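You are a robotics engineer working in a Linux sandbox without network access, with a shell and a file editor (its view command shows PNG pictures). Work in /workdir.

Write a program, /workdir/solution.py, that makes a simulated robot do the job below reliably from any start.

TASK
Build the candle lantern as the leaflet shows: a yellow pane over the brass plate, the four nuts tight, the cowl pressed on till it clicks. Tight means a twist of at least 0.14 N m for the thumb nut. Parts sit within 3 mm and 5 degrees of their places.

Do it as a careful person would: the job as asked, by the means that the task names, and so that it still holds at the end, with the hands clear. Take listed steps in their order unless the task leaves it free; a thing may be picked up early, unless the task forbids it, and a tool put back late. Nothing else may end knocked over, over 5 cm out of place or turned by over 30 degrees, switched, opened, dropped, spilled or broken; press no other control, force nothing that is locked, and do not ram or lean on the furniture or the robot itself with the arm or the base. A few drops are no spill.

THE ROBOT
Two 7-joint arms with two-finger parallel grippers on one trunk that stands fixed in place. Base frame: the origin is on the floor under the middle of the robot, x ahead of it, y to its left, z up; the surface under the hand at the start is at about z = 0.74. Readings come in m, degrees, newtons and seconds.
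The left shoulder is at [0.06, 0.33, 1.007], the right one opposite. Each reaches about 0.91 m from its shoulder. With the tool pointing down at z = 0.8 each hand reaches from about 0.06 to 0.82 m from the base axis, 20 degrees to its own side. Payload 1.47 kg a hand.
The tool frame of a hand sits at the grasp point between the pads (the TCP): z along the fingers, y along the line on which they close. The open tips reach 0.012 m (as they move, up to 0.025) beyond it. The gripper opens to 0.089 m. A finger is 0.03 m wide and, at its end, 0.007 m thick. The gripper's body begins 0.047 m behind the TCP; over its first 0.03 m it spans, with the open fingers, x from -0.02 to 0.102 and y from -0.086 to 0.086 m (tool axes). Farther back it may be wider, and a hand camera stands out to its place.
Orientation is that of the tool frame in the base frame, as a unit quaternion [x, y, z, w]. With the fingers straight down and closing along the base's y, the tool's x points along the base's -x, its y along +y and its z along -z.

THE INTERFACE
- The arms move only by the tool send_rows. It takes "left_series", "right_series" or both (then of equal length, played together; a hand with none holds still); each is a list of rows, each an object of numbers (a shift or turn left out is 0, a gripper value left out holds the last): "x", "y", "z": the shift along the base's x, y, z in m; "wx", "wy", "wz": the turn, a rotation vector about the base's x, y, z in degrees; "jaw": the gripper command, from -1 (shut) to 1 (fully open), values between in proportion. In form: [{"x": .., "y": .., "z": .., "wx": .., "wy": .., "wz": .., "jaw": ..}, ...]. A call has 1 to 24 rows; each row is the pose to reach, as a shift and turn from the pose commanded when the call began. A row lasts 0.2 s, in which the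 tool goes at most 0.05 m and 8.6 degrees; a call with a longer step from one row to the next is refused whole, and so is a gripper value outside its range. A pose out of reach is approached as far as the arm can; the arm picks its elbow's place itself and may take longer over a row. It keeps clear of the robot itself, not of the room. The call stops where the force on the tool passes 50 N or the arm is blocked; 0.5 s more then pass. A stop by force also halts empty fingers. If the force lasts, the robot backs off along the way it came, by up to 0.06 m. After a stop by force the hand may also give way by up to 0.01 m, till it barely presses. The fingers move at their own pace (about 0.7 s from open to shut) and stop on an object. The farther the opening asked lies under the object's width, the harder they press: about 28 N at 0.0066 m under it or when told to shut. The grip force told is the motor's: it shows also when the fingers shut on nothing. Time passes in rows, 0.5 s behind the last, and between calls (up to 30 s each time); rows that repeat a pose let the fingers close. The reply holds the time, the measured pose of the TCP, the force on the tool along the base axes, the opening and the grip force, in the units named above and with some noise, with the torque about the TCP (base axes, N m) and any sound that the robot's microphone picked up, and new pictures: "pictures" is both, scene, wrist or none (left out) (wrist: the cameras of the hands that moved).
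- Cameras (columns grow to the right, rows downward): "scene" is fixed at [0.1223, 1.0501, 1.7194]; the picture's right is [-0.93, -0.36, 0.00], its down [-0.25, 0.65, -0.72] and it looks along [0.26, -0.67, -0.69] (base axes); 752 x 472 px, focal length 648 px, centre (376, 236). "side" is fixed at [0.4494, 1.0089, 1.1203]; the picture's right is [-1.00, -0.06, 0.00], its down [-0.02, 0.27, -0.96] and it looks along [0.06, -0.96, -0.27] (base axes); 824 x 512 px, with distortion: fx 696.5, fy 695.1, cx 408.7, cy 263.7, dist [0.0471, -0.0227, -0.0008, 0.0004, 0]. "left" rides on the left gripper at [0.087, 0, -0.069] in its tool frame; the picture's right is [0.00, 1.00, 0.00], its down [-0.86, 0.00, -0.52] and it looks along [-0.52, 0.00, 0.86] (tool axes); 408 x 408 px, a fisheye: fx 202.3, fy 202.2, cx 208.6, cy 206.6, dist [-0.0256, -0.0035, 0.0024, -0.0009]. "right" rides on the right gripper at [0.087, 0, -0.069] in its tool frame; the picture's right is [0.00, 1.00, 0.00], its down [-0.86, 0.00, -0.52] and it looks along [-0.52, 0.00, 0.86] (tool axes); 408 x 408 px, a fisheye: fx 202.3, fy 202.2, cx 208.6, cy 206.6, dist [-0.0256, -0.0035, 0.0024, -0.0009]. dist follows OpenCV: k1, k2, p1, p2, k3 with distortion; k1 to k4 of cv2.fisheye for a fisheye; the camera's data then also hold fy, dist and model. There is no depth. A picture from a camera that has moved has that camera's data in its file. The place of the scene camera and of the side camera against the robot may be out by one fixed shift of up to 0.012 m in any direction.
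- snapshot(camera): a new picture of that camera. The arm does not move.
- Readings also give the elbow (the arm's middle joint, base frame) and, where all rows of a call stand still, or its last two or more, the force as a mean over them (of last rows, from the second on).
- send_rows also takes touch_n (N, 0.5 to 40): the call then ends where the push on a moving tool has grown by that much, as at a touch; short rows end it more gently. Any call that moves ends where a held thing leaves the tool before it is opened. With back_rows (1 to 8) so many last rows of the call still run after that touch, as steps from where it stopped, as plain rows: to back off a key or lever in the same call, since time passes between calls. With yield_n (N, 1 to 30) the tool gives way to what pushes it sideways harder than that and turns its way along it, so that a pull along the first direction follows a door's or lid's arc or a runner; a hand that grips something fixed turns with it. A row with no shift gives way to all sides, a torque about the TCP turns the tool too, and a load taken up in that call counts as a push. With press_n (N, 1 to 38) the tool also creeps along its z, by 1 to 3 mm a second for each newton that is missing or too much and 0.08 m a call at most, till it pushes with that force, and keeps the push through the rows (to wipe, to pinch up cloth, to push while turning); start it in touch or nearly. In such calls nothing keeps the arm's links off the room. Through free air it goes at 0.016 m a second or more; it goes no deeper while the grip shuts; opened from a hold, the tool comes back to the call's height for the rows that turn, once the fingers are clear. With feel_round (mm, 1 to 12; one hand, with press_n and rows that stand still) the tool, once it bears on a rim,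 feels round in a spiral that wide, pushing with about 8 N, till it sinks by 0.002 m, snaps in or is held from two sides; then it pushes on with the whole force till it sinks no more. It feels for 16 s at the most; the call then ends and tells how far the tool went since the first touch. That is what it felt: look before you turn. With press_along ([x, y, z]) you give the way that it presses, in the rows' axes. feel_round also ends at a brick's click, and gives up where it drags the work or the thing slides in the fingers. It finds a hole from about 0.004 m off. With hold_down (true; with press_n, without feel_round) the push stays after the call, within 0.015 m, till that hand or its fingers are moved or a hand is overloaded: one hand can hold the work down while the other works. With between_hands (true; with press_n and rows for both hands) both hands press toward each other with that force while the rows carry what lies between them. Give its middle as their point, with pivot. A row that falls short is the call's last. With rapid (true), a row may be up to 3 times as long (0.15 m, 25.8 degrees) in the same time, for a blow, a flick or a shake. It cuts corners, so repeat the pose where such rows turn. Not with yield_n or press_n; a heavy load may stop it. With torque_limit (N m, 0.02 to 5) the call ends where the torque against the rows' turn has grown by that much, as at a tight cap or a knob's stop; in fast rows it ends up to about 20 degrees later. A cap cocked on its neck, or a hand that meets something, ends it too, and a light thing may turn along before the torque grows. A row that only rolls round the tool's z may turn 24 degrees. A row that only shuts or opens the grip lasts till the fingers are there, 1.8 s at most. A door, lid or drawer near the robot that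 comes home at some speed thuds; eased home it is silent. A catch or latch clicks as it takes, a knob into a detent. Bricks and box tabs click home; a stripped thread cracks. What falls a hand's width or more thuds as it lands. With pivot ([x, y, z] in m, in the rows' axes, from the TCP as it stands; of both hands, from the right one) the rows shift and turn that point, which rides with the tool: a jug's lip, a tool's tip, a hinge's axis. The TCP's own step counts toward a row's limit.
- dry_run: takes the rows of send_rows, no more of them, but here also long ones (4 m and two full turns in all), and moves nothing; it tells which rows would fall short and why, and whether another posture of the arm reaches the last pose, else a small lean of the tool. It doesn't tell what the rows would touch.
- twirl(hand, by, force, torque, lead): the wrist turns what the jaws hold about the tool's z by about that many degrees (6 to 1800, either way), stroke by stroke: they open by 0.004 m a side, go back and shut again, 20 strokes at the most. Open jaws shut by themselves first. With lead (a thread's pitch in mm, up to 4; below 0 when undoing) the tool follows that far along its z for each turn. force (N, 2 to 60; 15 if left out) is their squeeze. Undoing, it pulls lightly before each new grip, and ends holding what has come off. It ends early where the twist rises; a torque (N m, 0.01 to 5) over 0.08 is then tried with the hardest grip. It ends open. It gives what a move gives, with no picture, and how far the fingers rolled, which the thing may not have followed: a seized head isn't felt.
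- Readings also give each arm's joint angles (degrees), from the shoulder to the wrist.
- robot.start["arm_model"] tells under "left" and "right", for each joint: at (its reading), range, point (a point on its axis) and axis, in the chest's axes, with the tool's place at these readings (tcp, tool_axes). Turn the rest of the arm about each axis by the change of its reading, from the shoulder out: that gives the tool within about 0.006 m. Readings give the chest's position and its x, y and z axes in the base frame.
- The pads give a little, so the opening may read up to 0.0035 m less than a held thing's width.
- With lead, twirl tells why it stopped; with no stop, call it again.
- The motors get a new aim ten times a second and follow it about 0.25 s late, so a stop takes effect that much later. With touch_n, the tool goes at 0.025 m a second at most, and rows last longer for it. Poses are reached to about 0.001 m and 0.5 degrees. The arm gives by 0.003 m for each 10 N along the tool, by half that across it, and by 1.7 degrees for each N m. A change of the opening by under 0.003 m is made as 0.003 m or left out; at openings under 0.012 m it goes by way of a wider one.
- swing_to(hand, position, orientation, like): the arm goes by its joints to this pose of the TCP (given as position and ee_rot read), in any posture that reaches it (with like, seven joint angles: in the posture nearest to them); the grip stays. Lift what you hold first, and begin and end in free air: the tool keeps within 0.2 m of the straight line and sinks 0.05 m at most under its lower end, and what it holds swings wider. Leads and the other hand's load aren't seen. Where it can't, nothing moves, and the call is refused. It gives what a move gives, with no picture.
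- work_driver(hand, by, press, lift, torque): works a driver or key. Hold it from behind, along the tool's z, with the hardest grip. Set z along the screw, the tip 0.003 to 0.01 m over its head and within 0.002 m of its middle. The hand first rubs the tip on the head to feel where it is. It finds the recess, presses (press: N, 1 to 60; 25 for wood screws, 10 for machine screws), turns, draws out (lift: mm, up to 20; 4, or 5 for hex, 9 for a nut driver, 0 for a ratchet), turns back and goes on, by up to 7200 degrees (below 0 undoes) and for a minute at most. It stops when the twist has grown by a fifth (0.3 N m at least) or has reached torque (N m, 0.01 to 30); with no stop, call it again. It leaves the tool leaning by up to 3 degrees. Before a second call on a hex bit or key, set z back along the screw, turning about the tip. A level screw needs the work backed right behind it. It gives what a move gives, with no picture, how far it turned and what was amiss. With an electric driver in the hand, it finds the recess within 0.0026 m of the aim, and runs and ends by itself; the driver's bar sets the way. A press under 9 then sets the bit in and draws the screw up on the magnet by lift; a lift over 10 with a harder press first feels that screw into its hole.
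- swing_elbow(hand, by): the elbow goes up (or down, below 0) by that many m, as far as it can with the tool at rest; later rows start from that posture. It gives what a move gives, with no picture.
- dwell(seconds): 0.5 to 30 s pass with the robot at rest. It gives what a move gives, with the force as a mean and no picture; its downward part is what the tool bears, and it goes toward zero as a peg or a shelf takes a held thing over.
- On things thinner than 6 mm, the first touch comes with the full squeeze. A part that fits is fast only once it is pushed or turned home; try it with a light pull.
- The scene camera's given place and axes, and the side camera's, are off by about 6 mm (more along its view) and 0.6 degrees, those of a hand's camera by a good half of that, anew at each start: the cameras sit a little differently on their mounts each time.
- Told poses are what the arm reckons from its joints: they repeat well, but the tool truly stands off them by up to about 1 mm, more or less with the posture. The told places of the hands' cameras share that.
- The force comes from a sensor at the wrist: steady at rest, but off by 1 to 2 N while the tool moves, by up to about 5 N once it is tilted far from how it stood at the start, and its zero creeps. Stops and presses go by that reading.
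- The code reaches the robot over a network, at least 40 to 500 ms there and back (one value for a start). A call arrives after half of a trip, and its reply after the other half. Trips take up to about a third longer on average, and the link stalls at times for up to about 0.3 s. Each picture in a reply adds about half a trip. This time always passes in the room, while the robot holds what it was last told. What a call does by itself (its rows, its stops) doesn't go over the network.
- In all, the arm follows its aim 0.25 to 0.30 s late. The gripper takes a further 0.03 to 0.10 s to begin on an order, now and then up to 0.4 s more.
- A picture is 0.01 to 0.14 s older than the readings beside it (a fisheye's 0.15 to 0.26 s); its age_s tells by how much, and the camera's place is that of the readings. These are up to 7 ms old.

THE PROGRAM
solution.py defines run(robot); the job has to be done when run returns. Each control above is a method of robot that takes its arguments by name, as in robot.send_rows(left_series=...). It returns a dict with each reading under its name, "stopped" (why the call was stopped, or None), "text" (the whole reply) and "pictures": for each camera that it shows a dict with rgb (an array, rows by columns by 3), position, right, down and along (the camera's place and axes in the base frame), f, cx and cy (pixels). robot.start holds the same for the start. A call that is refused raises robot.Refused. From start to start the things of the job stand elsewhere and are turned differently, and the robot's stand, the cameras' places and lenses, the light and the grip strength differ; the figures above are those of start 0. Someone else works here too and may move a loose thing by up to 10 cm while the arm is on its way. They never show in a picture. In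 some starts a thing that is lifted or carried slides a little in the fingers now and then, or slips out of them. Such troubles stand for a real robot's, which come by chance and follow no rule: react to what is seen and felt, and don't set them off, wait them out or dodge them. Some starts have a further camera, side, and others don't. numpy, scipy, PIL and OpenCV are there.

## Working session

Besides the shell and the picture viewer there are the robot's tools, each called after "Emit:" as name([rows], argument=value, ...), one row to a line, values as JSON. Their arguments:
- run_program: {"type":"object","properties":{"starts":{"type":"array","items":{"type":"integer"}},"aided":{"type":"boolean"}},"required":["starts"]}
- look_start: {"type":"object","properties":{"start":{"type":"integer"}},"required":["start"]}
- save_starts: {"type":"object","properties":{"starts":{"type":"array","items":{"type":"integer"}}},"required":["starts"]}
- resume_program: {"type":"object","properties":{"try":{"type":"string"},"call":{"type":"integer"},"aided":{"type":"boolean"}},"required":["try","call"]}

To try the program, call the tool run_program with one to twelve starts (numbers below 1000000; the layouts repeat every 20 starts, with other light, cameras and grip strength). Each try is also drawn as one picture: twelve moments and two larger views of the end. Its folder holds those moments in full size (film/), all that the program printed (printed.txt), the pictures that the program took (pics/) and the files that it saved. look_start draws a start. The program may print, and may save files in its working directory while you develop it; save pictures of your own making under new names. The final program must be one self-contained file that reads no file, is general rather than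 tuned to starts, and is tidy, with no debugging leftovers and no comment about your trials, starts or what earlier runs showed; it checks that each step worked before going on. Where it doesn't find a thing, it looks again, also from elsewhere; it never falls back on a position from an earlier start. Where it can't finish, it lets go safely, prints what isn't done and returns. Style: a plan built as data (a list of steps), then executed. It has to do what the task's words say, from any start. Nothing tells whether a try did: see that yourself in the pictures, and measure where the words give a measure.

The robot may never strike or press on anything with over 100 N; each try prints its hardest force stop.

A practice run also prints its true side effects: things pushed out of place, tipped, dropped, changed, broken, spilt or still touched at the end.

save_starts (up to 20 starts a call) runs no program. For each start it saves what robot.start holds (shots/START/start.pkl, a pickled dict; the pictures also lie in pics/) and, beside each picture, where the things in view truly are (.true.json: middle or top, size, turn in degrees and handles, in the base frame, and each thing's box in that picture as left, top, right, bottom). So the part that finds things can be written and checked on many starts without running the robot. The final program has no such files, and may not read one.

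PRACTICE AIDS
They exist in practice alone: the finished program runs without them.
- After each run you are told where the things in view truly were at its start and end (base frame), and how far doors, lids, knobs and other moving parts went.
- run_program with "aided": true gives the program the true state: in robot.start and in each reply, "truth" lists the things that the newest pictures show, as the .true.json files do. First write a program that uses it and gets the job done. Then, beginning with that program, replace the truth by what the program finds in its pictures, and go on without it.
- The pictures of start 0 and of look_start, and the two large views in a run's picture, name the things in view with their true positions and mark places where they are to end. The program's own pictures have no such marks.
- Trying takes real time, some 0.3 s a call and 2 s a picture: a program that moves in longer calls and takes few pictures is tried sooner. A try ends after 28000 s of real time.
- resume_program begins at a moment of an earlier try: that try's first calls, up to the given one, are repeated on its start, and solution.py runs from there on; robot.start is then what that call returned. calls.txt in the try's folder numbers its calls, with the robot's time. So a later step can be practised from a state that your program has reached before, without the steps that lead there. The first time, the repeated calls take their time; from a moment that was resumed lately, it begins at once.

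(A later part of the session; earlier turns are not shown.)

View /workdir/dev/a.png

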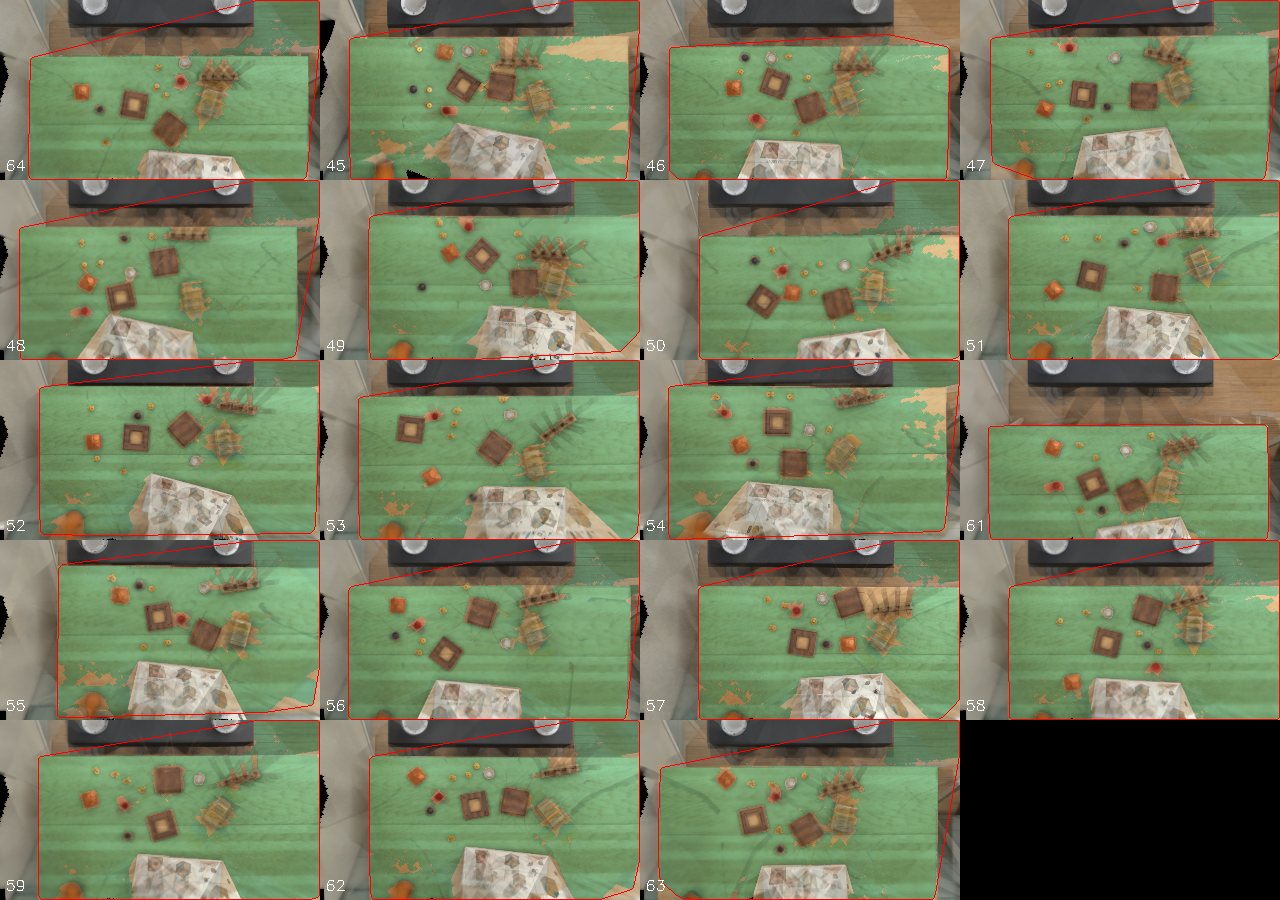

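```bash
cd /workdir && wc -l src/*.py && cat src/a_geometry.py src/b_shapes.py src/c_parts.py
```

```text
   94 src/a_geometry.py
  128 src/b_shapes.py
  151 src/c_parts.py
  251 src/d_vision.py
  191 src/e_finder.py
  193 src/f_hand.py
  254 src/g_bench.py
  469 src/h_builder.py
   57 src/i_plan.py
 1788 total
import contextlib
import functools
import itertools
import math
from dataclasses import dataclass, field

import cv2
import numpy as np
from scipy import ndimage
from scipy.spatial.transform import Rotation

# ---------------------------------------------------------------------------
# Poses: 4 x 4 matrices, lengths in metres, angles in degrees
# ---------------------------------------------------------------------------

MM = 0.001
UP = np.array([0.0, 0.0, 1.0])
FLIP = np.diag([-1.0, 1.0, -1.0, 1.0])


def pose(x=0.0, y=0.0, z=0.0, yaw=0.0):
    c, s = math.cos(math.radians(yaw)), math.sin(math.radians(yaw))
    return np.array([[c, -s, 0, x], [s, c, 0, y], [0, 0, 1, z], [0, 0, 0, 1.0]])


def downward(x, y, z, yaw):
    """A tool pose with the fingers straight down; at yaw 0 the camera is on the robot's side."""
    return pose(x, y, z, yaw) @ FLIP


def compose(rotation, position):
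    matrix = np.eye(4)
    matrix[:3, :3], matrix[:3, 3] = rotation, position
    return matrix


def turn(vector):
    """The pose that only turns, by a rotation vector in degrees."""
    return compose(Rotation.from_rotvec(vector, degrees=True).as_matrix(), 0.0)


def inverse(matrix):
    return np.linalg.inv(matrix)


def apply(matrix, points):
    return np.asarray(points) @ matrix[:3, :3].T + matrix[:3, 3]


def shifted(matrix, x=0.0, y=0.0, z=0.0):
    return pose(x, y, z) @ matrix


def at_height(matrix, z):
    return shifted(matrix, z=z - matrix[2, 3])


def yaw_of(matrix):
    return math.degrees(math.atan2(-matrix[0, 1], matrix[1, 1]))


def tilt_of(matrix):
    return math.degrees(math.acos(min(1.0, max(-1.0, matrix[2, 2]))))


def wrap(angle, period=360.0):
    return (angle + period / 2) % period - period / 2


def difference(goal, start):
    """Shift and rotation vector (degrees), in base axes, that lead from start to goal."""
    rotation = Rotation.from_matrix(goal[:3, :3] @ start[:3, :3].T)
    return goal[:3, 3] - start[:3, 3], rotation.as_rotvec(degrees=True)


def nudged(matrix, step):
    """The pose after a step (shift, rotation vector in radians) along its own axes."""
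    return matrix @ compose(Rotation.from_rotvec(step[3:]).as_matrix(), step[:3])


def offset_from(reference, matrix):
    """The inverse of nudged."""
    local = inverse(reference) @ matrix
    return np.r_[local[:3, 3], Rotation.from_matrix(local[:3, :3]).as_rotvec()]


def unit(vectors):
    return vectors / np.maximum(np.linalg.norm(vectors, axis=-1, keepdims=True), 1e-12)


def apart(a, b):
    """The distance between two poses, seen from above."""
    return float(np.linalg.norm(a[:2, 3] - b[:2, 3]))


# ---------------------------------------------------------------------------
# Shapes: convex solids (for hiding and clearance) and the edges that a camera sees
# ---------------------------------------------------------------------------

TABLE, WOOD, BRASS, TIN, WAX, COPPER, BLACK, YELLOW, TEAL, HOLE, PALE, THREAD, GREY, PAPER, ROBOT = range(15)


def rectangle(half_x, half_y, x=0.0, y=0.0):
    return np.array([[x + half_x, y + half_y], [x - half_x, y + half_y],
                     [x - half_x, y - half_y], [x + half_x, y - half_y]])


def polygon(radius, x=0.0, y=0.0, sides=20):
    angles = np.arange(sides) * 2 * np.pi / sides
    return np.c_[x + radius * np.cos(angles), y + radius * np.sin(angles)]


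class Shape:
    """A rigid thing in its own frame, whose origin is the middle of its foot."""

    def __init__(self):
        self.solids, self.lines, self.rings, self.drums = [], [], [], []

    def solid(self, material, low, z0, z1, high=None, smooth=False):
        """A convex solid between the outline low at z0 and the outline high at z1."""
        a = np.c_[low, np.full(len(low), z0)]
        b = np.c_[low if high is None else high, np.full(len(low), z1)]
        sides = unit(np.cross(np.roll(a, -1, 0) - a, b - a))
        normals = np.vstack([UP, -UP, sides])
        offsets = np.r_[z1, -z0, (sides * a).sum(1)]
        faces = np.round((normals + 1) * 2) @ [1, 5, 25]
        if smooth:
            faces[2:] = 125
        corners = np.vstack([a, b])
        middle = corners.mean(0)
        radius = np.linalg.norm(corners - middle, axis=1).max()
        self.solids.append((material, normals, offsets, faces, middle, radius, corners))
        return self

    def outline(self, points, z):
        loop = np.c_[points, np.full(len(points), z)]
        self.lines += list(zip(loop, np.roll(loop, -1, 0)))
        return self

    def cage(self, low, z0, z1, high=None):
        high = low if high is None else high
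        self.lines += [(np.r_[a, z0], np.r_[b, z1]) for a, b in zip(low, high)]
        return self.outline(low, z0).outline(high, z1)

    def block(self, material, low, z0, z1, high=None):
        return self.solid(material, low, z0, z1, high).cage(low, z0, z1, high)

    def ring(self, radius, z, x=0.0, y=0.0):
        self.rings.append((x, y, z, radius))
        return self

    def drum(self, material, radius, z0, z1, x=0.0, y=0.0, rims=True):
        self.solid(material, polygon(radius, x, y, 24 if radius > 5 * MM else 10), z0, z1, smooth=True)
        self.drums.append((x, y, z0, z1, radius))
        return self.ring(radius, z0, x, y).ring(radius, z1, x, y) if rims else self

    def add(self, other, place):
        """Take in another shape, which stands upright at place."""
        rotation, shift = place[:3, :3], place[:3, 3]
        for material, normals, offsets, faces, middle, radius, corners in other.solids:
            normals = normals @ rotation.T
            self.solids.append((material, normals, offsets + normals @ shift, faces,
                                apply(place, middle), radius, apply(place, corners)))
        self.lines += [(apply(place, a), apply(place, b)) for a, b in other.lines]
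        self.rings += [(*apply(place, ring[:3]), ring[3]) for ring in other.rings]
        self.drums += [(*apply(place, (x, y, z0)), z1 + shift[2], radius) for x, y, z0, z1, radius in other.drums]
        return self

    def distance(self, points):
        """Roughly how far points are outside the shape."""
        return np.min([(points @ normals.T - offsets).max(1) for _, normals, offsets, *_ in self.solids], 0)

    def corners(self):
        return np.vstack([solid[6] for solid in self.solids])

    def edge_points(self, eye, step):
        """Points along all edges for a camera at eye, their directions, and the edge that each is on."""
        lines = list(self.lines)
        for x, y, z0, z1, radius in self.drums:
            distance = math.hypot(eye[0] - x, eye[1] - y)
            if distance > 1.2 * radius:
                for sign in (1, -1):
                    angle = math.atan2(eye[1] - y, eye[0] - x) + sign * math.acos(radius / distance)
                    foot = [x + radius * math.cos(angle), y + radius * math.sin(angle)]
                    lines.append((np.r_[foot, z0], np.r_[foot, z1]))
        points, directions = [], []
        for a, b in lines:
            count = max(1, round(math.dist(a, b) / step))
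            points.append(a + np.outer((np.arange(count) + 0.5) / count, b - a))
            directions.append(np.tile(unit(b - a), (count, 1)))
        for x, y, z, radius in self.rings:
            count = 6 * max(2, round(radius / step))
            for spokes in np.split(np.c_[polygon(1.0, sides=count), np.zeros(count)], 6):
                points.append([x, y, z] + radius * spokes)
                directions.append(np.cross(UP, spokes))
        labels = np.repeat(np.arange(len(points)), [len(edge) for edge in points])
        return np.vstack(points), np.vstack(directions), labels


def cast(scene, eye, rays):
    """Distance, material and face of what each ray meets first; scene lists (shape, pose)."""
    depth = np.full(len(rays), np.inf)
    material = np.full(len(rays), TABLE)
    face = np.zeros(len(rays))
    for shape, place in scene:
        origin, local = apply(inverse(place), eye), rays @ place[:3, :3]
        for kind, normals, offsets, faces, middle, radius, _ in shape.solids:
            to_middle = middle - origin
            along = local @ to_middle
            near = np.flatnonzero((to_middle @ to_middle - along ** 2 < radius ** 2) & (along > -radius))
            if not len(near):
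                continue
            slope = local[near] @ normals.T
            slope[np.abs(slope) < 1e-9] = 1e-9
            reach = (offsets - normals @ origin) / slope
            entries = np.where(slope < 0, reach, -np.inf)
            entry = entries.max(1)
            hit = (entry < np.where(slope > 0, reach, np.inf).min(1)) & (entry > 0) & (entry < depth[near])
            index = near[hit]
            depth[index], material[index], face[index] = entry[hit], kind, faces[entries[hit].argmax(1)]
    return depth, material, face



# ---------------------------------------------------------------------------
# The kit and the gripper
# ---------------------------------------------------------------------------

TABLE_HEIGHT = 0.74
HALF, PLATE_TOP, ROD, ROD_TOP = 62 * MM, 16 * MM, 46 * MM, 123 * MM
POST_LENGTH, PANE_HEIGHT, FRAME_THICKNESS = 90 * MM, 86 * MM, 10 * MM
CORNERS = [(ROD, ROD), (-ROD, ROD), (-ROD, -ROD), (ROD, -ROD)]
FILM = 0.05 * MM


def square(half, x=0.0, y=0.0):
    return rectangle(half, half, x, y)


def base_shape():
    shape = Shape().block(WOOD, square(HALF), 0, PLATE_TOP)
    for x, y in CORNERS:
        shape.drum(BRASS, 2.05 * MM, PLATE_TOP, 111 * MM, x, y, rims=False)
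        shape.drum(THREAD, 2.45 * MM, 111 * MM, ROD_TOP - MM, x, y)
    return shape


def post_shape():
    """The grooves are in the faces towards +x and +y."""
    h, w, d = 10 * MM, 2.22 * MM, 6 * MM
    shape = Shape()
    for x0, x1, y0, y1 in [(-h, d, -h, d), (d, h, -h, -w), (d, h, w, h), (-h, -w, d, h), (w, d, d, h)]:
        shape.solid(WOOD, rectangle((x1 - x0) / 2, (y1 - y0) / 2, (x0 + x1) / 2, (y0 + y1) / 2), 0, POST_LENGTH)
    section = [(h, h), (w, h), (w, d), (-w, d), (-w, h), (-h, h), (-h, -h), (h, -h), (h, -w), (d, -w), (d, w), (h, w)]
    shape.cage(np.array(section), 0, POST_LENGTH)
    return shape.solid(HOLE, polygon(3.1 * MM), -FILM, POST_LENGTH + FILM).ring(3.1 * MM, POST_LENGTH)


def pane_shape(colour):
    chamfer = 3 * MM
    wide, narrow = rectangle(39.4 * MM, 1.4 * MM), rectangle(39.4 * MM - chamfer, 1.4 * MM)
    shape = Shape().block(colour, narrow, 0, chamfer, wide).block(colour, wide, PANE_HEIGHT - chamfer, PANE_HEIGHT, narrow)
    shape.lines += [(np.r_[corner, chamfer], np.r_[corner, PANE_HEIGHT - chamfer]) for corner in wide]
    return shape.solid(colour, wide, chamfer, PANE_HEIGHT - chamfer)


def frame_shape():
    window, shape = 32 * MM, Shape()
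    for middle in ((HALF + window) / 2, -(HALF + window) / 2):
        shape.solid(WOOD, rectangle((HALF - window) / 2, HALF, middle, 0), 0, FRAME_THICKNESS)
        shape.solid(WOOD, rectangle(window, (HALF - window) / 2, 0, middle), 0, FRAME_THICKNESS)
    for x, y in CORNERS:
        hole = square(3.35 * MM, x, y)
        shape.solid(HOLE, hole, 0, FRAME_THICKNESS + FILM).outline(hole, FRAME_THICKNESS)
    return shape.cage(square(HALF), 0, FRAME_THICKNESS).cage(square(window), 0, FRAME_THICKNESS)


def nut_shape():
    shape = Shape().drum(BRASS, 7 * MM, 0, 4 * MM).drum(BRASS, 11 * MM, 4 * MM, 14 * MM)
    return shape.solid(HOLE, polygon(2.5 * MM), -FILM, 14 * MM + FILM).ring(2.5 * MM, 14 * MM)


def hood_shape():
    shape = Shape().block(COPPER, square(30.5 * MM), 0, 6 * MM).block(COPPER, square(35 * MM), 6 * MM, 8.3 * MM)
    shape.block(COPPER, square(35 * MM), 8.3 * MM, 30 * MM, square(13 * MM))
    return shape.drum(COPPER, 11.8 * MM, 30 * MM, 49.3 * MM)


def cowl_shape():
    shape = Shape().drum(BLACK, 15 * MM, 0, 8.3 * MM).drum(BLACK, 17.7 * MM, 8.3 * MM, 18 * MM)
    return shape.solid(BLACK, polygon(17.7 * MM), 18 * MM, 24 * MM, polygon(3 * MM), smooth=True)


def dish_shape():
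    shape = Shape().drum(TIN, 23 * MM, 0.7 * MM, 16 * MM)
    return shape.solid(GREY, polygon(20 * MM, sides=32), 3 * MM, 16 * MM + FILM).ring(20 * MM, 16 * MM)


def candle_shape():
    return Shape().drum(WAX, 18.6 * MM, 2.4 * MM, 44.5 * MM)


def tip_reach(gap):
    """How far the fingertips stand beyond the TCP at this opening."""
    return float(np.interp(gap, [0, 0.022, 0.036, 0.049, 0.067, 0.078, 0.089],
                           [0.0247, 0.0253, 0.0246, 0.023, 0.0194, 0.0163, 0.0125]))


@functools.lru_cache(64)
def gripper_shape(gap):
    """The fingers with their links, the body and the camera, in the tool frame."""
    tip = tip_reach(gap)
    shape = Shape()
    for side in (1, -1):
        def slab(half_x, inner, outer):
            return rectangle(half_x, (outer - inner) / 2, 0, side * ((gap + inner + outer) / 2))

        shape.solid(ROBOT, slab(0.016, 0.0, 0.0075), tip - 0.04, tip)
        shape.solid(ROBOT, slab(0.016, 0.003, 0.012), tip - 0.05, tip - 0.009)
        shape.solid(ROBOT, slab(0.02, 0.004, 0.052 - 0.12 * gap), -0.08, -0.035)
        shape.solid(ROBOT, slab(0.02, 0.004, 0.05), -0.04, tip - 0.038, slab(0.018, 0.004, 0.02))
    shape.solid(ROBOT, rectangle(0.04, 0.05), -0.075, -0.045, rectangle(0.022, 0.05))
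    shape.solid(ROBOT, rectangle(0.04, 0.05), -0.25, -0.075)
    shape.solid(ROBOT, rectangle(0.02, 0.018, 0.086), -0.25, -0.05)
    return shape.solid(ROBOT, rectangle(0.075, 0.03), -0.25, -0.09)


def leaflet_shape():
    """The leaflet and the room behind it; its lower edge runs along y, and it leans back towards +x."""
    return Shape().block(PAPER, rectangle(0.12, 0.205, 0.12), 0, 0.26, rectangle(0.05, 0.205, 0.19))


@dataclass(eq=False)
class Kind:
    """A sort of part: how it is recognised, and how it is gripped from above."""
    name: str
    shape: Shape
    colour: int
    level: float            # the height at which its section tells it best
    period: float           # the turn about the upright after which it is the same again; 0 if it is round
    count: int = 1
    width: float = 0.0      # between the pads
    tips: float = 0.0       # the fingertips' height above its foot
    headings: tuple = tuple(range(0, 360, 15))
    offsets: tuple = (0.0,)
    stand: float = 0.0      # the height of its foot in its rack

    def __post_init__(self):
        self.height = self.shape.corners()[:, 2].max()

    def grips(self, lean=0.0):
        """Poses of the tool in the part's frame."""
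        tips = self.tips + 0.015 * abs(math.sin(math.radians(lean)))
        return [pose(yaw=heading) @ downward(0, offset, tips, 0) @ turn([0, lean, 0]) @ pose(z=-tip_reach(self.width))
                for heading in self.headings for offset in self.offsets]


SIDES = (0, 90, 180, 270)
DIAGONAL = ROD * math.sqrt(2)
BASE = Kind("base", base_shape(), WOOD, 10 * MM, 90, 1, 4.5 * MM, 85 * MM, (45, 135, 225, 315), (DIAGONAL, -DIAGONAL))
DISH = Kind("dish", dish_shape(), GREY, 13 * MM, 0, 1, 46 * MM, 6 * MM)
CANDLE = Kind("candle", candle_shape(), WAX, 30 * MM, 0, 1, 38 * MM, 17 * MM)
POST = Kind("post", post_shape(), WOOD, 70 * MM, 360, 4, 20 * MM, 52 * MM, SIDES, stand=10 * MM)
YELLOW_PANE = Kind("yellow pane", pane_shape(YELLOW), YELLOW, 72 * MM, 180, 2, 3 * MM, 50 * MM, (0, 180), stand=8 * MM)
TEAL_PANE = Kind("teal pane", pane_shape(TEAL), TEAL, 72 * MM, 180, 2, 3 * MM, 50 * MM, (0, 180), stand=8 * MM)
FRAME = Kind("frame", frame_shape(), WOOD, 7 * MM, 90, 1, 30 * MM, 1.5 * MM, SIDES, (47 * MM, -47 * MM))
NUT = Kind("nut", nut_shape(), BRASS, 10 * MM, 0, 4, 22 * MM, 3.5 * MM)
HOOD = Kind("hood", hood_shape(), COPPER, 8 * MM, 90, 1, 24 * MM, 33 * MM)
COWL = Kind("cowl", cowl_shape(), BLACK, 13 * MM, 0, 1, 36 * MM, 5 * MM)
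LEAFLET = Kind("leaflet", leaflet_shape(), PAPER, 3 * MM, 180)
POST_RACK = Kind("post rack", Shape().block(PALE, rectangle(102 * MM, 18.5 * MM), 0, 10 * MM), PALE, 0, 180)
PANE_RACK = Kind("pane rack", Shape().block(PALE, rectangle(44.5 * MM, 68 * MM), 0, 20 * MM), PALE, 0, 180)
PANES, RACKS = (YELLOW_PANE, TEAL_PANE), (POST_RACK, PANE_RACK)
```

```bash
cd /workdir && cat src/d_vision.py src/e_finder.py
```

```text
# ---------------------------------------------------------------------------
# Pictures of the hand cameras, and fitting shapes to their edges
# ---------------------------------------------------------------------------

COLOURS = np.array([[205, 165, 115], [100, 68, 50], [165, 125, 30], [205, 200, 190], [185, 45, 40],
                    [190, 100, 55], [50, 52, 55], [200, 150, 22], [45, 115, 120], [35, 22, 12],
                    [185, 160, 110], [205, 175, 70], [150, 146, 140], [225, 222, 215], [40, 38, 36]], float)
TONES = {   # the ranges of hue, saturation and brightness that a material shows
    TABLE: ((27, 38), (0.28, 0.56), (0.42, 1.1)), WOOD: ((10, 28.5), (0.18, 0.85), (0.1, 0.6)),
    BRASS: ((35.5, 66), (0.5, 1.1), (0.35, 2)), YELLOW: ((33, 50), (0.56, 1.1), (0.35, 2)),
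    COPPER: ((14, 27), (0.58, 1.1), (0.46, 2)), WAX: ((-15, 13), (0.48, 1.1), (0.25, 2)),
    TEAL: ((55, 200), (0.09, 1.1), (0.2, 0.8)), GREY: ((-90, 270), (-1, 0.27), (0.33, 2)),
    BLACK: ((-90, 270), (-1, 0.36), (-1, 0.36)), PAPER: ((-90, 270), (-1, 0.2), (0.55, 2))}
TONE_BLUR = (3.0, 0.06, 0.06)
TABLE_AREA = ((0.2, -0.52), (0.82, 0.62))
FIELD_OF_VIEW = 63.0
POINT_NOISE, EDGE_NOISE = 0.35, 0.2     # pixels: of each point, and shared by the points of one edge


class Unknown:
    """A pose to be estimated, with what is known about it beforehand."""

    def __init__(self, value, shift, angle):
        self.value = value.copy()
        self.expect(shift, angle)

    def expect(self, shift, angle, axes=np.eye(4)):
        """Take the present value as the prior, with spreads (m, degrees) along axes given in its own frame."""
        spread = np.r_[np.broadcast_to(shift, 3), np.radians(np.broadcast_to(angle, 3))]
        axes = np.kron(np.eye(2), axes[:3, :3])
        self.prior, self.weight = self.value.copy(), axes @ np.diag(spread ** -2.0) @ axes.T


class Body(Unknown):
    """A shape that rests in the base frame or, if held, in the tool frame."""

    def __init__(self, shape, value, shift, angle, held=False):
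        super().__init__(value, shift, angle)
        self.shape, self.held = shape, held
        self.support, self.count = 0.0, 0

    def place(self, view):
        return view.tool @ view.slack.value @ self.value if self.held else self.value


class View:
    """One picture of a hand camera, with the tool's pose and the camera's mount on it."""

    def __init__(self, picture, tool, mount, gap, load=()):
        self.rgb = np.array(picture["rgb"], np.float32)
        self.tool, self.mount, self.gap, self.load, self.tones = tool, mount, gap, list(load), {}
        self.slack = Unknown(np.eye(4), 0.4 * MM, 0.08)
        self.focal = np.array([picture["f"], picture.get("fy", picture["f"])])
        self.centre = np.array([picture["cx"], picture["cy"]])
        self.angles = np.linspace(0, 1.6, 3201)
        self.radii = self.angles * (1 + sum(k * self.angles ** (2 * i + 2) for i, k in enumerate(picture["dist"])))
        self.rgb *= self.balance()

    def balance(self):
        """The gain for each colour that gives the table its usual colour."""
        pixels = np.mgrid[8:self.rgb.shape[1]:6, 8:self.rgb.shape[0]:6].reshape(2, -1).T
        rays = self.rays(pixels)
        spots = self.eye + rays * ((TABLE_HEIGHT - self.eye[2]) / np.minimum(rays[:, 2], -1e-3))[:, None]
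        red, green, blue = (self.rgb[pixels[:, 1], pixels[:, 0]] + 1.0).T
        wood = (self.inside(pixels) & np.all((spots[:, :2] > TABLE_AREA[0]) & (spots[:, :2] < TABLE_AREA[1]), 1)
                & (abs(green / red - 0.8) < 0.11) & (abs(blue / red - 0.54) < 0.2) & (red > 90))
        if wood.sum() < 30:
            return 1.0
        wood &= red >= np.median(red[wood])
        return COLOURS[TABLE] / np.median(np.c_[red, green, blue][wood], 0)

    @property
    def camera(self):
        return self.tool @ self.slack.value @ self.mount.value

    @property
    def eye(self):
        return self.camera[:3, 3]

    def project(self, points):
        local = apply(inverse(self.camera), points)
        sideways = np.maximum(np.hypot(local[..., 0], local[..., 1]), 1e-9)
        radius = np.interp(np.arctan2(sideways, local[..., 2]), self.angles, self.radii)
        return self.centre + self.focal * local[..., :2] * (radius / sideways)[..., None]

    def rays(self, pixels):
        flat = (pixels - self.centre) / self.focal
        radius = np.maximum(np.linalg.norm(flat, axis=-1, keepdims=True), 1e-9)
        angle = np.interp(radius, self.radii, self.angles)
        return np.concatenate([flat / radius * np.sin(angle), np.cos(angle)], -1) @ self.camera[:3, :3].T

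    def inside(self, pixels, margin=5):
        size = np.array(self.rgb.shape[1::-1])
        limit = np.interp(math.radians(FIELD_OF_VIEW), self.angles, self.radii)
        return (np.all((pixels > margin) & (pixels < size - 1 - margin), -1)
                & (np.linalg.norm((pixels - self.centre) / self.focal, axis=-1) < limit))

    def colours(self, pixels, image=None, order=cv2.INTER_CUBIC):
        """The picture's values at pixels, an array of rows by columns by 2."""
        image = self.rgb if image is None else image
        return cv2.remap(image, np.ascontiguousarray(pixels, np.float32), None, order)

    def tone(self, material):
        """A picture of how well each pixel's colour suits the material, from 0 to 1."""
        if material not in self.tones:
            hsv = cv2.cvtColor(np.maximum(self.rgb, 1.0) / 255, cv2.COLOR_RGB2HSV)
            hsv[..., 0] = wrap(hsv[..., 0] - 90) + 90
            low, high = np.transpose(TONES[material])
            self.tones[material] = np.clip(0.5 + np.minimum(hsv - low, high - hsv) / TONE_BLUR, 0, 1).min(2).astype(np.float32)
        return self.tones[material]

    def clear(self):
        """A picture that is 1 where the camera looks past the gripper and its load."""
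        height, width = self.rgb.shape[:2]
        pixels = np.mgrid[1.5:width:4, 1.5:height:4].T
        depth = cast([self.gripper(), *self.load], self.eye, self.rays(pixels.reshape(-1, 2)))[0]
        free = self.inside(pixels) & np.isinf(depth).reshape(pixels.shape[:2])
        return cv2.resize(free.astype(np.float32), (width, height))

    def gripper(self):
        return gripper_shape(self.gap), self.tool @ self.slack.value


class Edges:
    """The edge points of one body that one view shows, with the step in colour expected there."""

    def __init__(self, view, body, scene):
        self.view, self.body = view, body
        place, eye = body.place(view), view.eye
        step = 2.0 * math.dist(eye, apply(place, body.shape.corners().mean(0))) / view.focal[0]
        self.points, self.directions, labels = body.shape.edge_points(apply(inverse(place), eye), step)
        world, pixels, normals = self.locate()
        distance = np.linalg.norm(world - eye, axis=1)
        seen = view.inside(pixels) & (cast(scene, eye, (world - eye) / distance[:, None])[0] > distance - 1.2 * MM)
        probes = pixels[seen, None] + np.array([-2.2, -0.5, 0.5, 2.2])[:, None] * normals[seen, None]
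        _, material, face = cast(scene, eye, view.rays(probes.reshape(-1, 2)))
        material, face = material.reshape(-1, 4), (face + 200 * material).reshape(-1, 4)
        plain = (material[:, 0] == material[:, 1]) & (material[:, 2] == material[:, 3])
        border = material[:, 1] != material[:, 2]
        crease = (face[:, 0] == face[:, 1]) & (face[:, 2] == face[:, 3]) & (face[:, 1] != face[:, 2])
        keep = plain & (border | crease) & (material != ROBOT).all(1)
        self.points, self.directions = self.points[seen][keep], self.directions[seen][keep]
        self.border = border[keep]
        labels = labels[seen][keep]
        self.weight = 1.0 / (POINT_NOISE ** 2 + EDGE_NOISE ** 2 * np.bincount(labels)[labels])
        self.materials = material[keep, 1:3]

    def locate(self):
        place = self.body.place(self.view)
        world = apply(place, self.points)
        pixels = self.view.project(world)
        along = unit(self.view.project(world + 1e-4 * self.directions @ place[:3, :3].T) - pixels)
        return world, pixels, np.c_[-along[:, 1], along[:, 0]]

    def strengths(self, pixels, normals, offsets):
        """How much the picture looks like the expected edge at these offsets (px) across it."""
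        line = pixels[:, None] + offsets[:, None] * normals[:, None]
        rise = self.view.colours(line + 0.6 * normals[:, None]) - self.view.colours(line - 0.6 * normals[:, None])
        size = np.linalg.norm(rise, axis=2)
        before, after = (np.where((material == TABLE)[:, None, None], self.view.colours(line + side * normals[:, None]),
                                  COLOURS[material][:, None]) for material, side in zip(self.materials.T, (-2.0, 2.0)))
        agreeing = (rise * unit(after - before)).sum(2)
        return np.where(self.border[:, None], 0.7 * np.maximum(agreeing, 0.0) + 0.3 * size, size)

    def measure(self, reach):
        """Look up to reach pixels across each edge point for the edge in the picture."""
        _, pixels, self.normals = self.locate()
        offsets = np.arange(-reach - 0.5, reach + 0.51, 0.5)
        strength = self.strengths(pixels, self.normals, offsets)
        inner = strength[:, 1:-1]
        peaks = (inner >= strength[:, :-2]) & (inner > strength[:, 2:])
        rating = peaks * inner * np.exp(-0.5 * (offsets[1:-1] / reach) ** 2)
        best, rows = rating.argmax(1) + 1, np.arange(len(pixels))
        before, peak, after = (strength[rows, best + i] for i in (-1, 0, 1))
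        fine = np.clip(0.5 * (after - before) / np.maximum(2 * peak - before - after, 1e-6), -0.5, 0.5)
        self.found = pixels + (offsets[best] + 0.5 * fine)[:, None] * self.normals
        clarity = np.clip((peak - 5.0) / 25.0, 0.0, 1.0) * (rating.max(1) > 0)
        self.trust = clarity * np.where(self.border, 1.0, 0.3)

    def linearise(self):
        """The misfits (px), and how they change with a step of the body, the tool and the mount."""
        view = self.view
        world = apply(self.body.place(view), self.points)
        pixels = view.project(world)
        misfit = ((self.found - pixels) * self.normals).sum(1)
        slope = np.stack([((view.project(world + 1e-5 * axis) - pixels) * self.normals).sum(1) * 1e5
                          for axis in np.eye(3)], 1)

        def through(frame):
            local = slope @ frame[:3, :3]
            return np.c_[local, np.cross(apply(inverse(frame), world), local)]

        terms = [(self.body, through(self.body.place(view))), (view.mount, -through(view.camera))]
        if not self.body.held:
            terms.append((view.slack, -through(view.tool @ view.slack.value)))
        return misfit, terms


def edges_of(view, bodies, others=()):
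    scene = [(body.shape, body.place(view)) for body in bodies] + list(others) + [view.gripper()]
    return [edges for edges in (Edges(view, body, scene) for body in bodies) if len(edges.points)]


def likeness(view, body, others):
    """The body's edges that the picture shows just where they would be, less those that it does not."""
    edges = Edges(view, body, [(body.shape, body.place(view)), view.gripper(), *others])
    if not len(edges.points):
        return 0.0
    _, pixels, normals = edges.locate()
    strength = edges.strengths(pixels, normals, np.array([-0.7, 0.0, 0.7])).max(1)
    return float(edges.weight @ (np.clip((strength - 3.0) / 20.0, 0.0, 1.0) - 0.4)) * EDGE_NOISE ** 2


def fit(sights, extra=(), others=(), reaches=(4.0, 2.5, 1.5, 1.0)):
    """Move the bodies of sights, a list of (view, bodies), and the extra unknowns to fit the pictures.

    Returns the covariance of each unknown. Each body is told which share of its edges was found.
    """
    bodies = list(dict.fromkeys(body for _, seen in sights for body in seen))
    unknowns = bodies + list(extra)
    slot = {unknown: slice(6 * i, 6 * i + 6) for i, unknown in enumerate(unknowns)}
    for reach in reaches:
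        groups = [edges for view, seen in sights for edges in edges_of(view, seen, others)]
        for edges in groups:
            edges.measure(reach)
        for scale in (0.7 * reach, 0.45 * reach, 0.35 * reach):
            matrix, pull = np.zeros((6 * len(unknowns),) * 2), np.zeros(6 * len(unknowns))
            for unknown, where in slot.items():
                matrix[where, where] = unknown.weight
                pull[where] = -unknown.weight @ offset_from(unknown.prior, unknown.value)
            for edges in groups:
                misfit, terms = edges.linearise()
                weight = edges.weight * edges.trust / (1 + (misfit / scale) ** 2)
                terms = [(slot[unknown], jacobian) for unknown, jacobian in terms if unknown in slot]
                for where, jacobian in terms:
                    pull[where] += jacobian.T @ (weight * misfit)
                    for where_too, jacobian_too in terms:
                        matrix[where, where_too] += jacobian.T @ (weight[:, None] * jacobian_too)
            step = np.linalg.solve(matrix, pull)
            for unknown, where in slot.items():
                unknown.value = nudged(unknown.value, step[where])
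    for body in bodies:
        found = [((np.abs(edges.linearise()[0]) < 0.8) & (edges.trust > 0.15))[edges.border]
                 for edges in groups if edges.body is body]
        found = np.concatenate(found + [np.zeros(0)])
        body.count, body.support = len(found), float(found.sum() / max(len(found), 1))
    covariance = np.linalg.inv(matrix)
    return {unknown: covariance[where, where] for unknown, where in slot.items()}



# ---------------------------------------------------------------------------
# Finding parts anywhere on the table
# ---------------------------------------------------------------------------

CELL = 2.5 * MM
SEARCH_AREA, LEAFLET_AREA = ((0.14, -0.58), (0.92, 0.68)), ((0.45, -0.5), (1.0, 0.65))
LEVEL = (0.1, 0.1)
LIKELY, SURE = 0.2, 0.55     # agreement of a fitted part with the pictures


class Part(Body):
    def __init__(self, kind, value):
        super().__init__(kind.shape, value, MM, 1.0)
        self.kind, self.rating = kind, 0.0
        self.grasp = None       # its pose in the tool frame as it was picked up
        self.seat = None        # its pose in the base's frame, once it is on the lantern
        self.fast = False       # screwed tight or clicked home
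        self.cloud = kind.shape.edge_points(np.zeros(3), 4 * MM)[0]

    def rest(self, shift, yaw, sink=0.2 * MM):
        """Expect it where it is thought to rest, within these spreads."""
        self.expect((shift, shift, sink), (*LEVEL, yaw if self.kind.period else 0.01), inverse(self.value))

    @property
    def top(self):
        return apply(self.value, self.shape.corners())[:, 2].max()

    @property
    def middle(self):
        return apply(self.value, (0, 0, self.kind.level))

    def overlaps(self, parts):
        gaps = (a.shape.distance(apply(inverse(a.value) @ b.value, b.cloud))
                for other in parts if other.kind not in RACKS for a, b in ((self, other), (other, self)))
        return any(gap.min() < -2 * MM or np.mean(gap < 6 * MM) > 0.35 for gap in gaps)


def scene_of(parts):
    return [(part.shape, part.value) for part in parts]


def evidence(views, material, area, level):
    """A grid over the area, and how sure the views are that at this level a cell lies in a thing of this material."""
    (x0, y0), (x1, y1) = area
    cells = np.moveaxis(np.mgrid[x0:x1:CELL, y0:y1:CELL], 0, -1)
    points, total, weights = np.dstack([cells, np.full(cells.shape[:2], level)]), 0.0, 1e-3
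    for view in views:
        pixels = view.project(points)
        weight = view.colours(pixels, view.clear, cv2.INTER_LINEAR) * (0.3 / np.linalg.norm(points - view.eye, axis=-1)) ** 2
        total += weight * view.colours(pixels, view.tone(material) - 2.0 * view.tone(TABLE), cv2.INTER_LINEAR)
        weights += weight
    return cells, np.clip(total / (weights + 0.05), 0.0, 1.0).astype(np.float32)


def find_leaflet(views):
    """The leaflet, by the near edge of the largest white patch; as a list that is empty if there is none."""
    cells, layer = evidence(views, PAPER, LEAFLET_AREA, TABLE_HEIGHT + LEAFLET.level)
    white = layer > 0.25
    labels = ndimage.label(ndimage.binary_dilation(white, iterations=3))[0] * white
    patch = cells[labels == 1 + np.bincount(labels.ravel(), minlength=2)[1:].argmax()]
    if len(patch) * CELL ** 2 < 0.005:
        return []
    edges = []
    for yaw in range(-40, 41):
        back, along = (patch @ pose(yaw=yaw)[:2, :2]).T
        along = along[back < back.min() + 0.03]
        edges.append((np.sum(back < back.min() + 0.01), pose(yaw=yaw) @ pose(back.min(), (along.min() + along.max()) / 2, TABLE_HEIGHT)))
    return [Part(LEAFLET, max(edges, key=lambda edge: edge[0])[1])]


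def stencil(shape, place, level):
    """Weights that favour the shape's section at a level, and count against its surroundings."""
    radius = math.ceil(np.hypot(*apply(place, shape.corners())[:, :2].T).max() / CELL) + 5
    cells = np.mgrid[-radius:radius + 1, -radius:radius + 1].reshape(2, -1).T * CELL
    inner = shape.distance(apply(inverse(place), np.c_[cells, np.full(len(cells), level)])).reshape(2 * radius + 1, -1) < MM
    rim = ndimage.binary_dilation(inner, iterations=4) & ~ndimage.binary_dilation(inner)
    return (inner / inner.sum() - rim / rim.sum()).astype(np.float32)


def candidates(views, kind, attitude, area):
    """Scores and poses, the best first, for a part of this kind that rests as attitude says."""
    level = apply(attitude, (0, 0, kind.level))[2]
    cells, layer = evidence(views, kind.colour, area, level)
    period = 360 if 1 < tilt_of(attitude) < 179 else 90 if kind is POST else kind.period or 1
    yaws = np.arange(-period / 2, period / 2, min(6.0, 0.3 / np.abs(kind.shape.corners()[:, :2]).max()))
    best, best_yaw = np.zeros_like(layer), np.zeros_like(layer)
    for yaw in yaws:
        score = cv2.filter2D(layer, -1, stencil(kind.shape, pose(yaw=yaw) @ attitude, level), borderType=cv2.BORDER_CONSTANT)
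        best, best_yaw = np.maximum(best, score), np.where(score > best, yaw, best_yaw)
    found = []
    while best.max() > 0.12 and len(found) < 40:
        cell = np.unravel_index(best.argmax(), best.shape)
        found.append((float(best[cell]), pose(*cells[cell], 0, best_yaw[cell]) @ attitude))
        best[np.linalg.norm(cells - cells[cell], axis=-1) < 16 * MM] = 0
    return found


def pixels_over(view, points, counts=(30, 30)):
    """A grid of pixels, so many columns and rows, over the picture of points."""
    lines = [np.linspace(values.min(), values.max(), count) for values, count in zip(view.project(points).T, counts)]
    return np.stack(np.meshgrid(*lines), -1).reshape(-1, 2)


def tones_on(view, part, others, pixels):
    """How well those of pixels that should show the part's colour do so."""
    rays = view.rays(pixels)
    depth, material, _ = cast([(part.shape, part.place(view))], view.eye, rays)
    seen = view.inside(pixels) & (material == part.kind.colour) & (depth < cast([view.gripper(), *others], view.eye, rays)[0])
    return view.colours(pixels[None], view.tone(part.kind.colour), cv2.INTER_LINEAR)[0, seen]


def cover(views, part, others):
    """The share of the pixels where the part should be that have its colour."""
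    tones = [tones_on(view, part, others, pixels_over(view, apply(part.place(view), part.shape.corners()))) for view in views]
    return float(np.concatenate([np.zeros(1), *tones]).mean())


def best_views(views, part, count=4):
    """The nearest of the views that show the part's place."""
    showing = [view for view in views if view.colours(view.project(part.middle)[None, None], view.clear)[0, 0] > 0.5]
    return sorted(showing, key=lambda view: math.dist(view.eye, part.middle))[:count]


def polish(views, part, others, spread=5 * MM):
    """Fit a roughly placed part to the pictures; returns how well it agrees with them, from 0 to 1."""
    views, start, results = best_views(views, part), part.value, []
    starts = [start]
    if part.kind is POST and tilt_of(start) < 1:    # it may stand in its rack or beside it
        starts = [at_height(start @ pose(yaw=yaw), TABLE_HEIGHT + z) for yaw in (0, 30, -30) for z in (POST.stand, 0.0)]
    for part.value in starts:
        part.rest(spread, 15)
        fit([(view, [part]) for view in views], (), others, (6.0, 4.0, 2.5, 1.5))
        results.append((part.support, part.value))
    part.support, part.value = max(results, key=lambda result: result[0])
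    return part.support * cover(views, part, others)


def recognise(views, kind, known, count, attitudes, area=SEARCH_AREA):
    """Up to count parts of this kind that the views show, apart from the known ones."""
    others, found, doubtful = scene_of(known), [], []
    places = [candidate for attitude in attitudes for candidate in candidates(views, kind, attitude, area)]
    for score, place in sorted(places, key=lambda candidate: -candidate[0]):
        part = Part(kind, place)
        if len(found) < count and len(doubtful) < 8 and not part.overlaps(known + found):
            part.rating = polish(views, part, others) * min(1.0, score / 0.5)
            (found if part.rating > SURE and not part.overlaps(known + found) else doubtful).append(part)
    for part in sorted(doubtful, key=lambda part: -part.rating):
        if len(found) < count and part.rating > LIKELY and not part.overlaps(known + found):
            found.append(part)
    dbg("recognise", kind.name, *[f"{p.rating:.2f}{'' if p in found else 'x'}" for p in dict.fromkeys(found + doubtful)])
    return found


def marks(views, part, others, patch, normal):
    """How far the middle of a patch stands out from its two flanks, on the sides towards +x, +y, -x and -y.

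    The patch has rows of three points on the +x side. Also returns how well each side was seen.
    """
    contrasts, weights = np.zeros((2, 4, len(views)))
    for side, (index, view) in itertools.product(range(4), enumerate(views)):
        face = part.value @ pose(yaw=SIDES[side])
        points = apply(face, patch)
        pixels, rays = view.project(points), (points - view.eye).reshape(-1, 3)
        distance = np.linalg.norm(rays, axis=1)
        seen = cast([view.gripper(), *others], view.eye, unit(rays))[0] > distance
        seen = (seen.reshape(-1, 3) & view.inside(pixels)).all(1)
        facing = -unit(rays[1]) @ face[:3, :3] @ normal
        if facing > 0.15 and seen.any():
            light = np.log(view.colours(pixels)[seen].sum(2).clip(1))
            contrasts[side, index] = np.median(np.median(np.c_[light[:, 1:2] - light[:, ::2], np.zeros(len(light))], 1))
            weights[side, index] = seen.mean() * facing ** 2 * (0.3 / distance.mean()) ** 4
    return contrasts, weights


def groove_scores(views, post, others):
    """For each quarter turn of the post, how strongly the pictures show its grooves there."""
    flanks = (-5.5 * MM, 0, 5.5 * MM)
    patches = [([[(9.5 * MM, y, z * MM) for y in flanks] for z in range(20, 86, 8)], (1, 0, 0)),
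               ([[(7.5 * MM, y, POST_LENGTH) for y in flanks]], UP)]
    contrasts, weights = np.concatenate([marks(views, post, others, *patch) for patch in patches], 2)
    sides = ((np.minimum(np.abs(contrasts), 0.25) - 0.06) * weights).sum(1)
    return sides + np.roll(sides, -1)


def plate_scores(views, base, others):
    """For each side of the base, how strongly the pictures show the brass plate there (below 0: not there)."""
    patch = [[(HALF + MM, (y + flank) * MM, z * MM) for flank in (-32, 0, 32)] for y in (-10, 0, 10) for z in (6, 9)]
    contrasts, weights = marks(views, base, [*others, (base.shape, base.value)], patch, (1, 0, 0))
    return ((np.clip(contrasts, 0, 0.4) - 0.15) * weights).sum(1)
```

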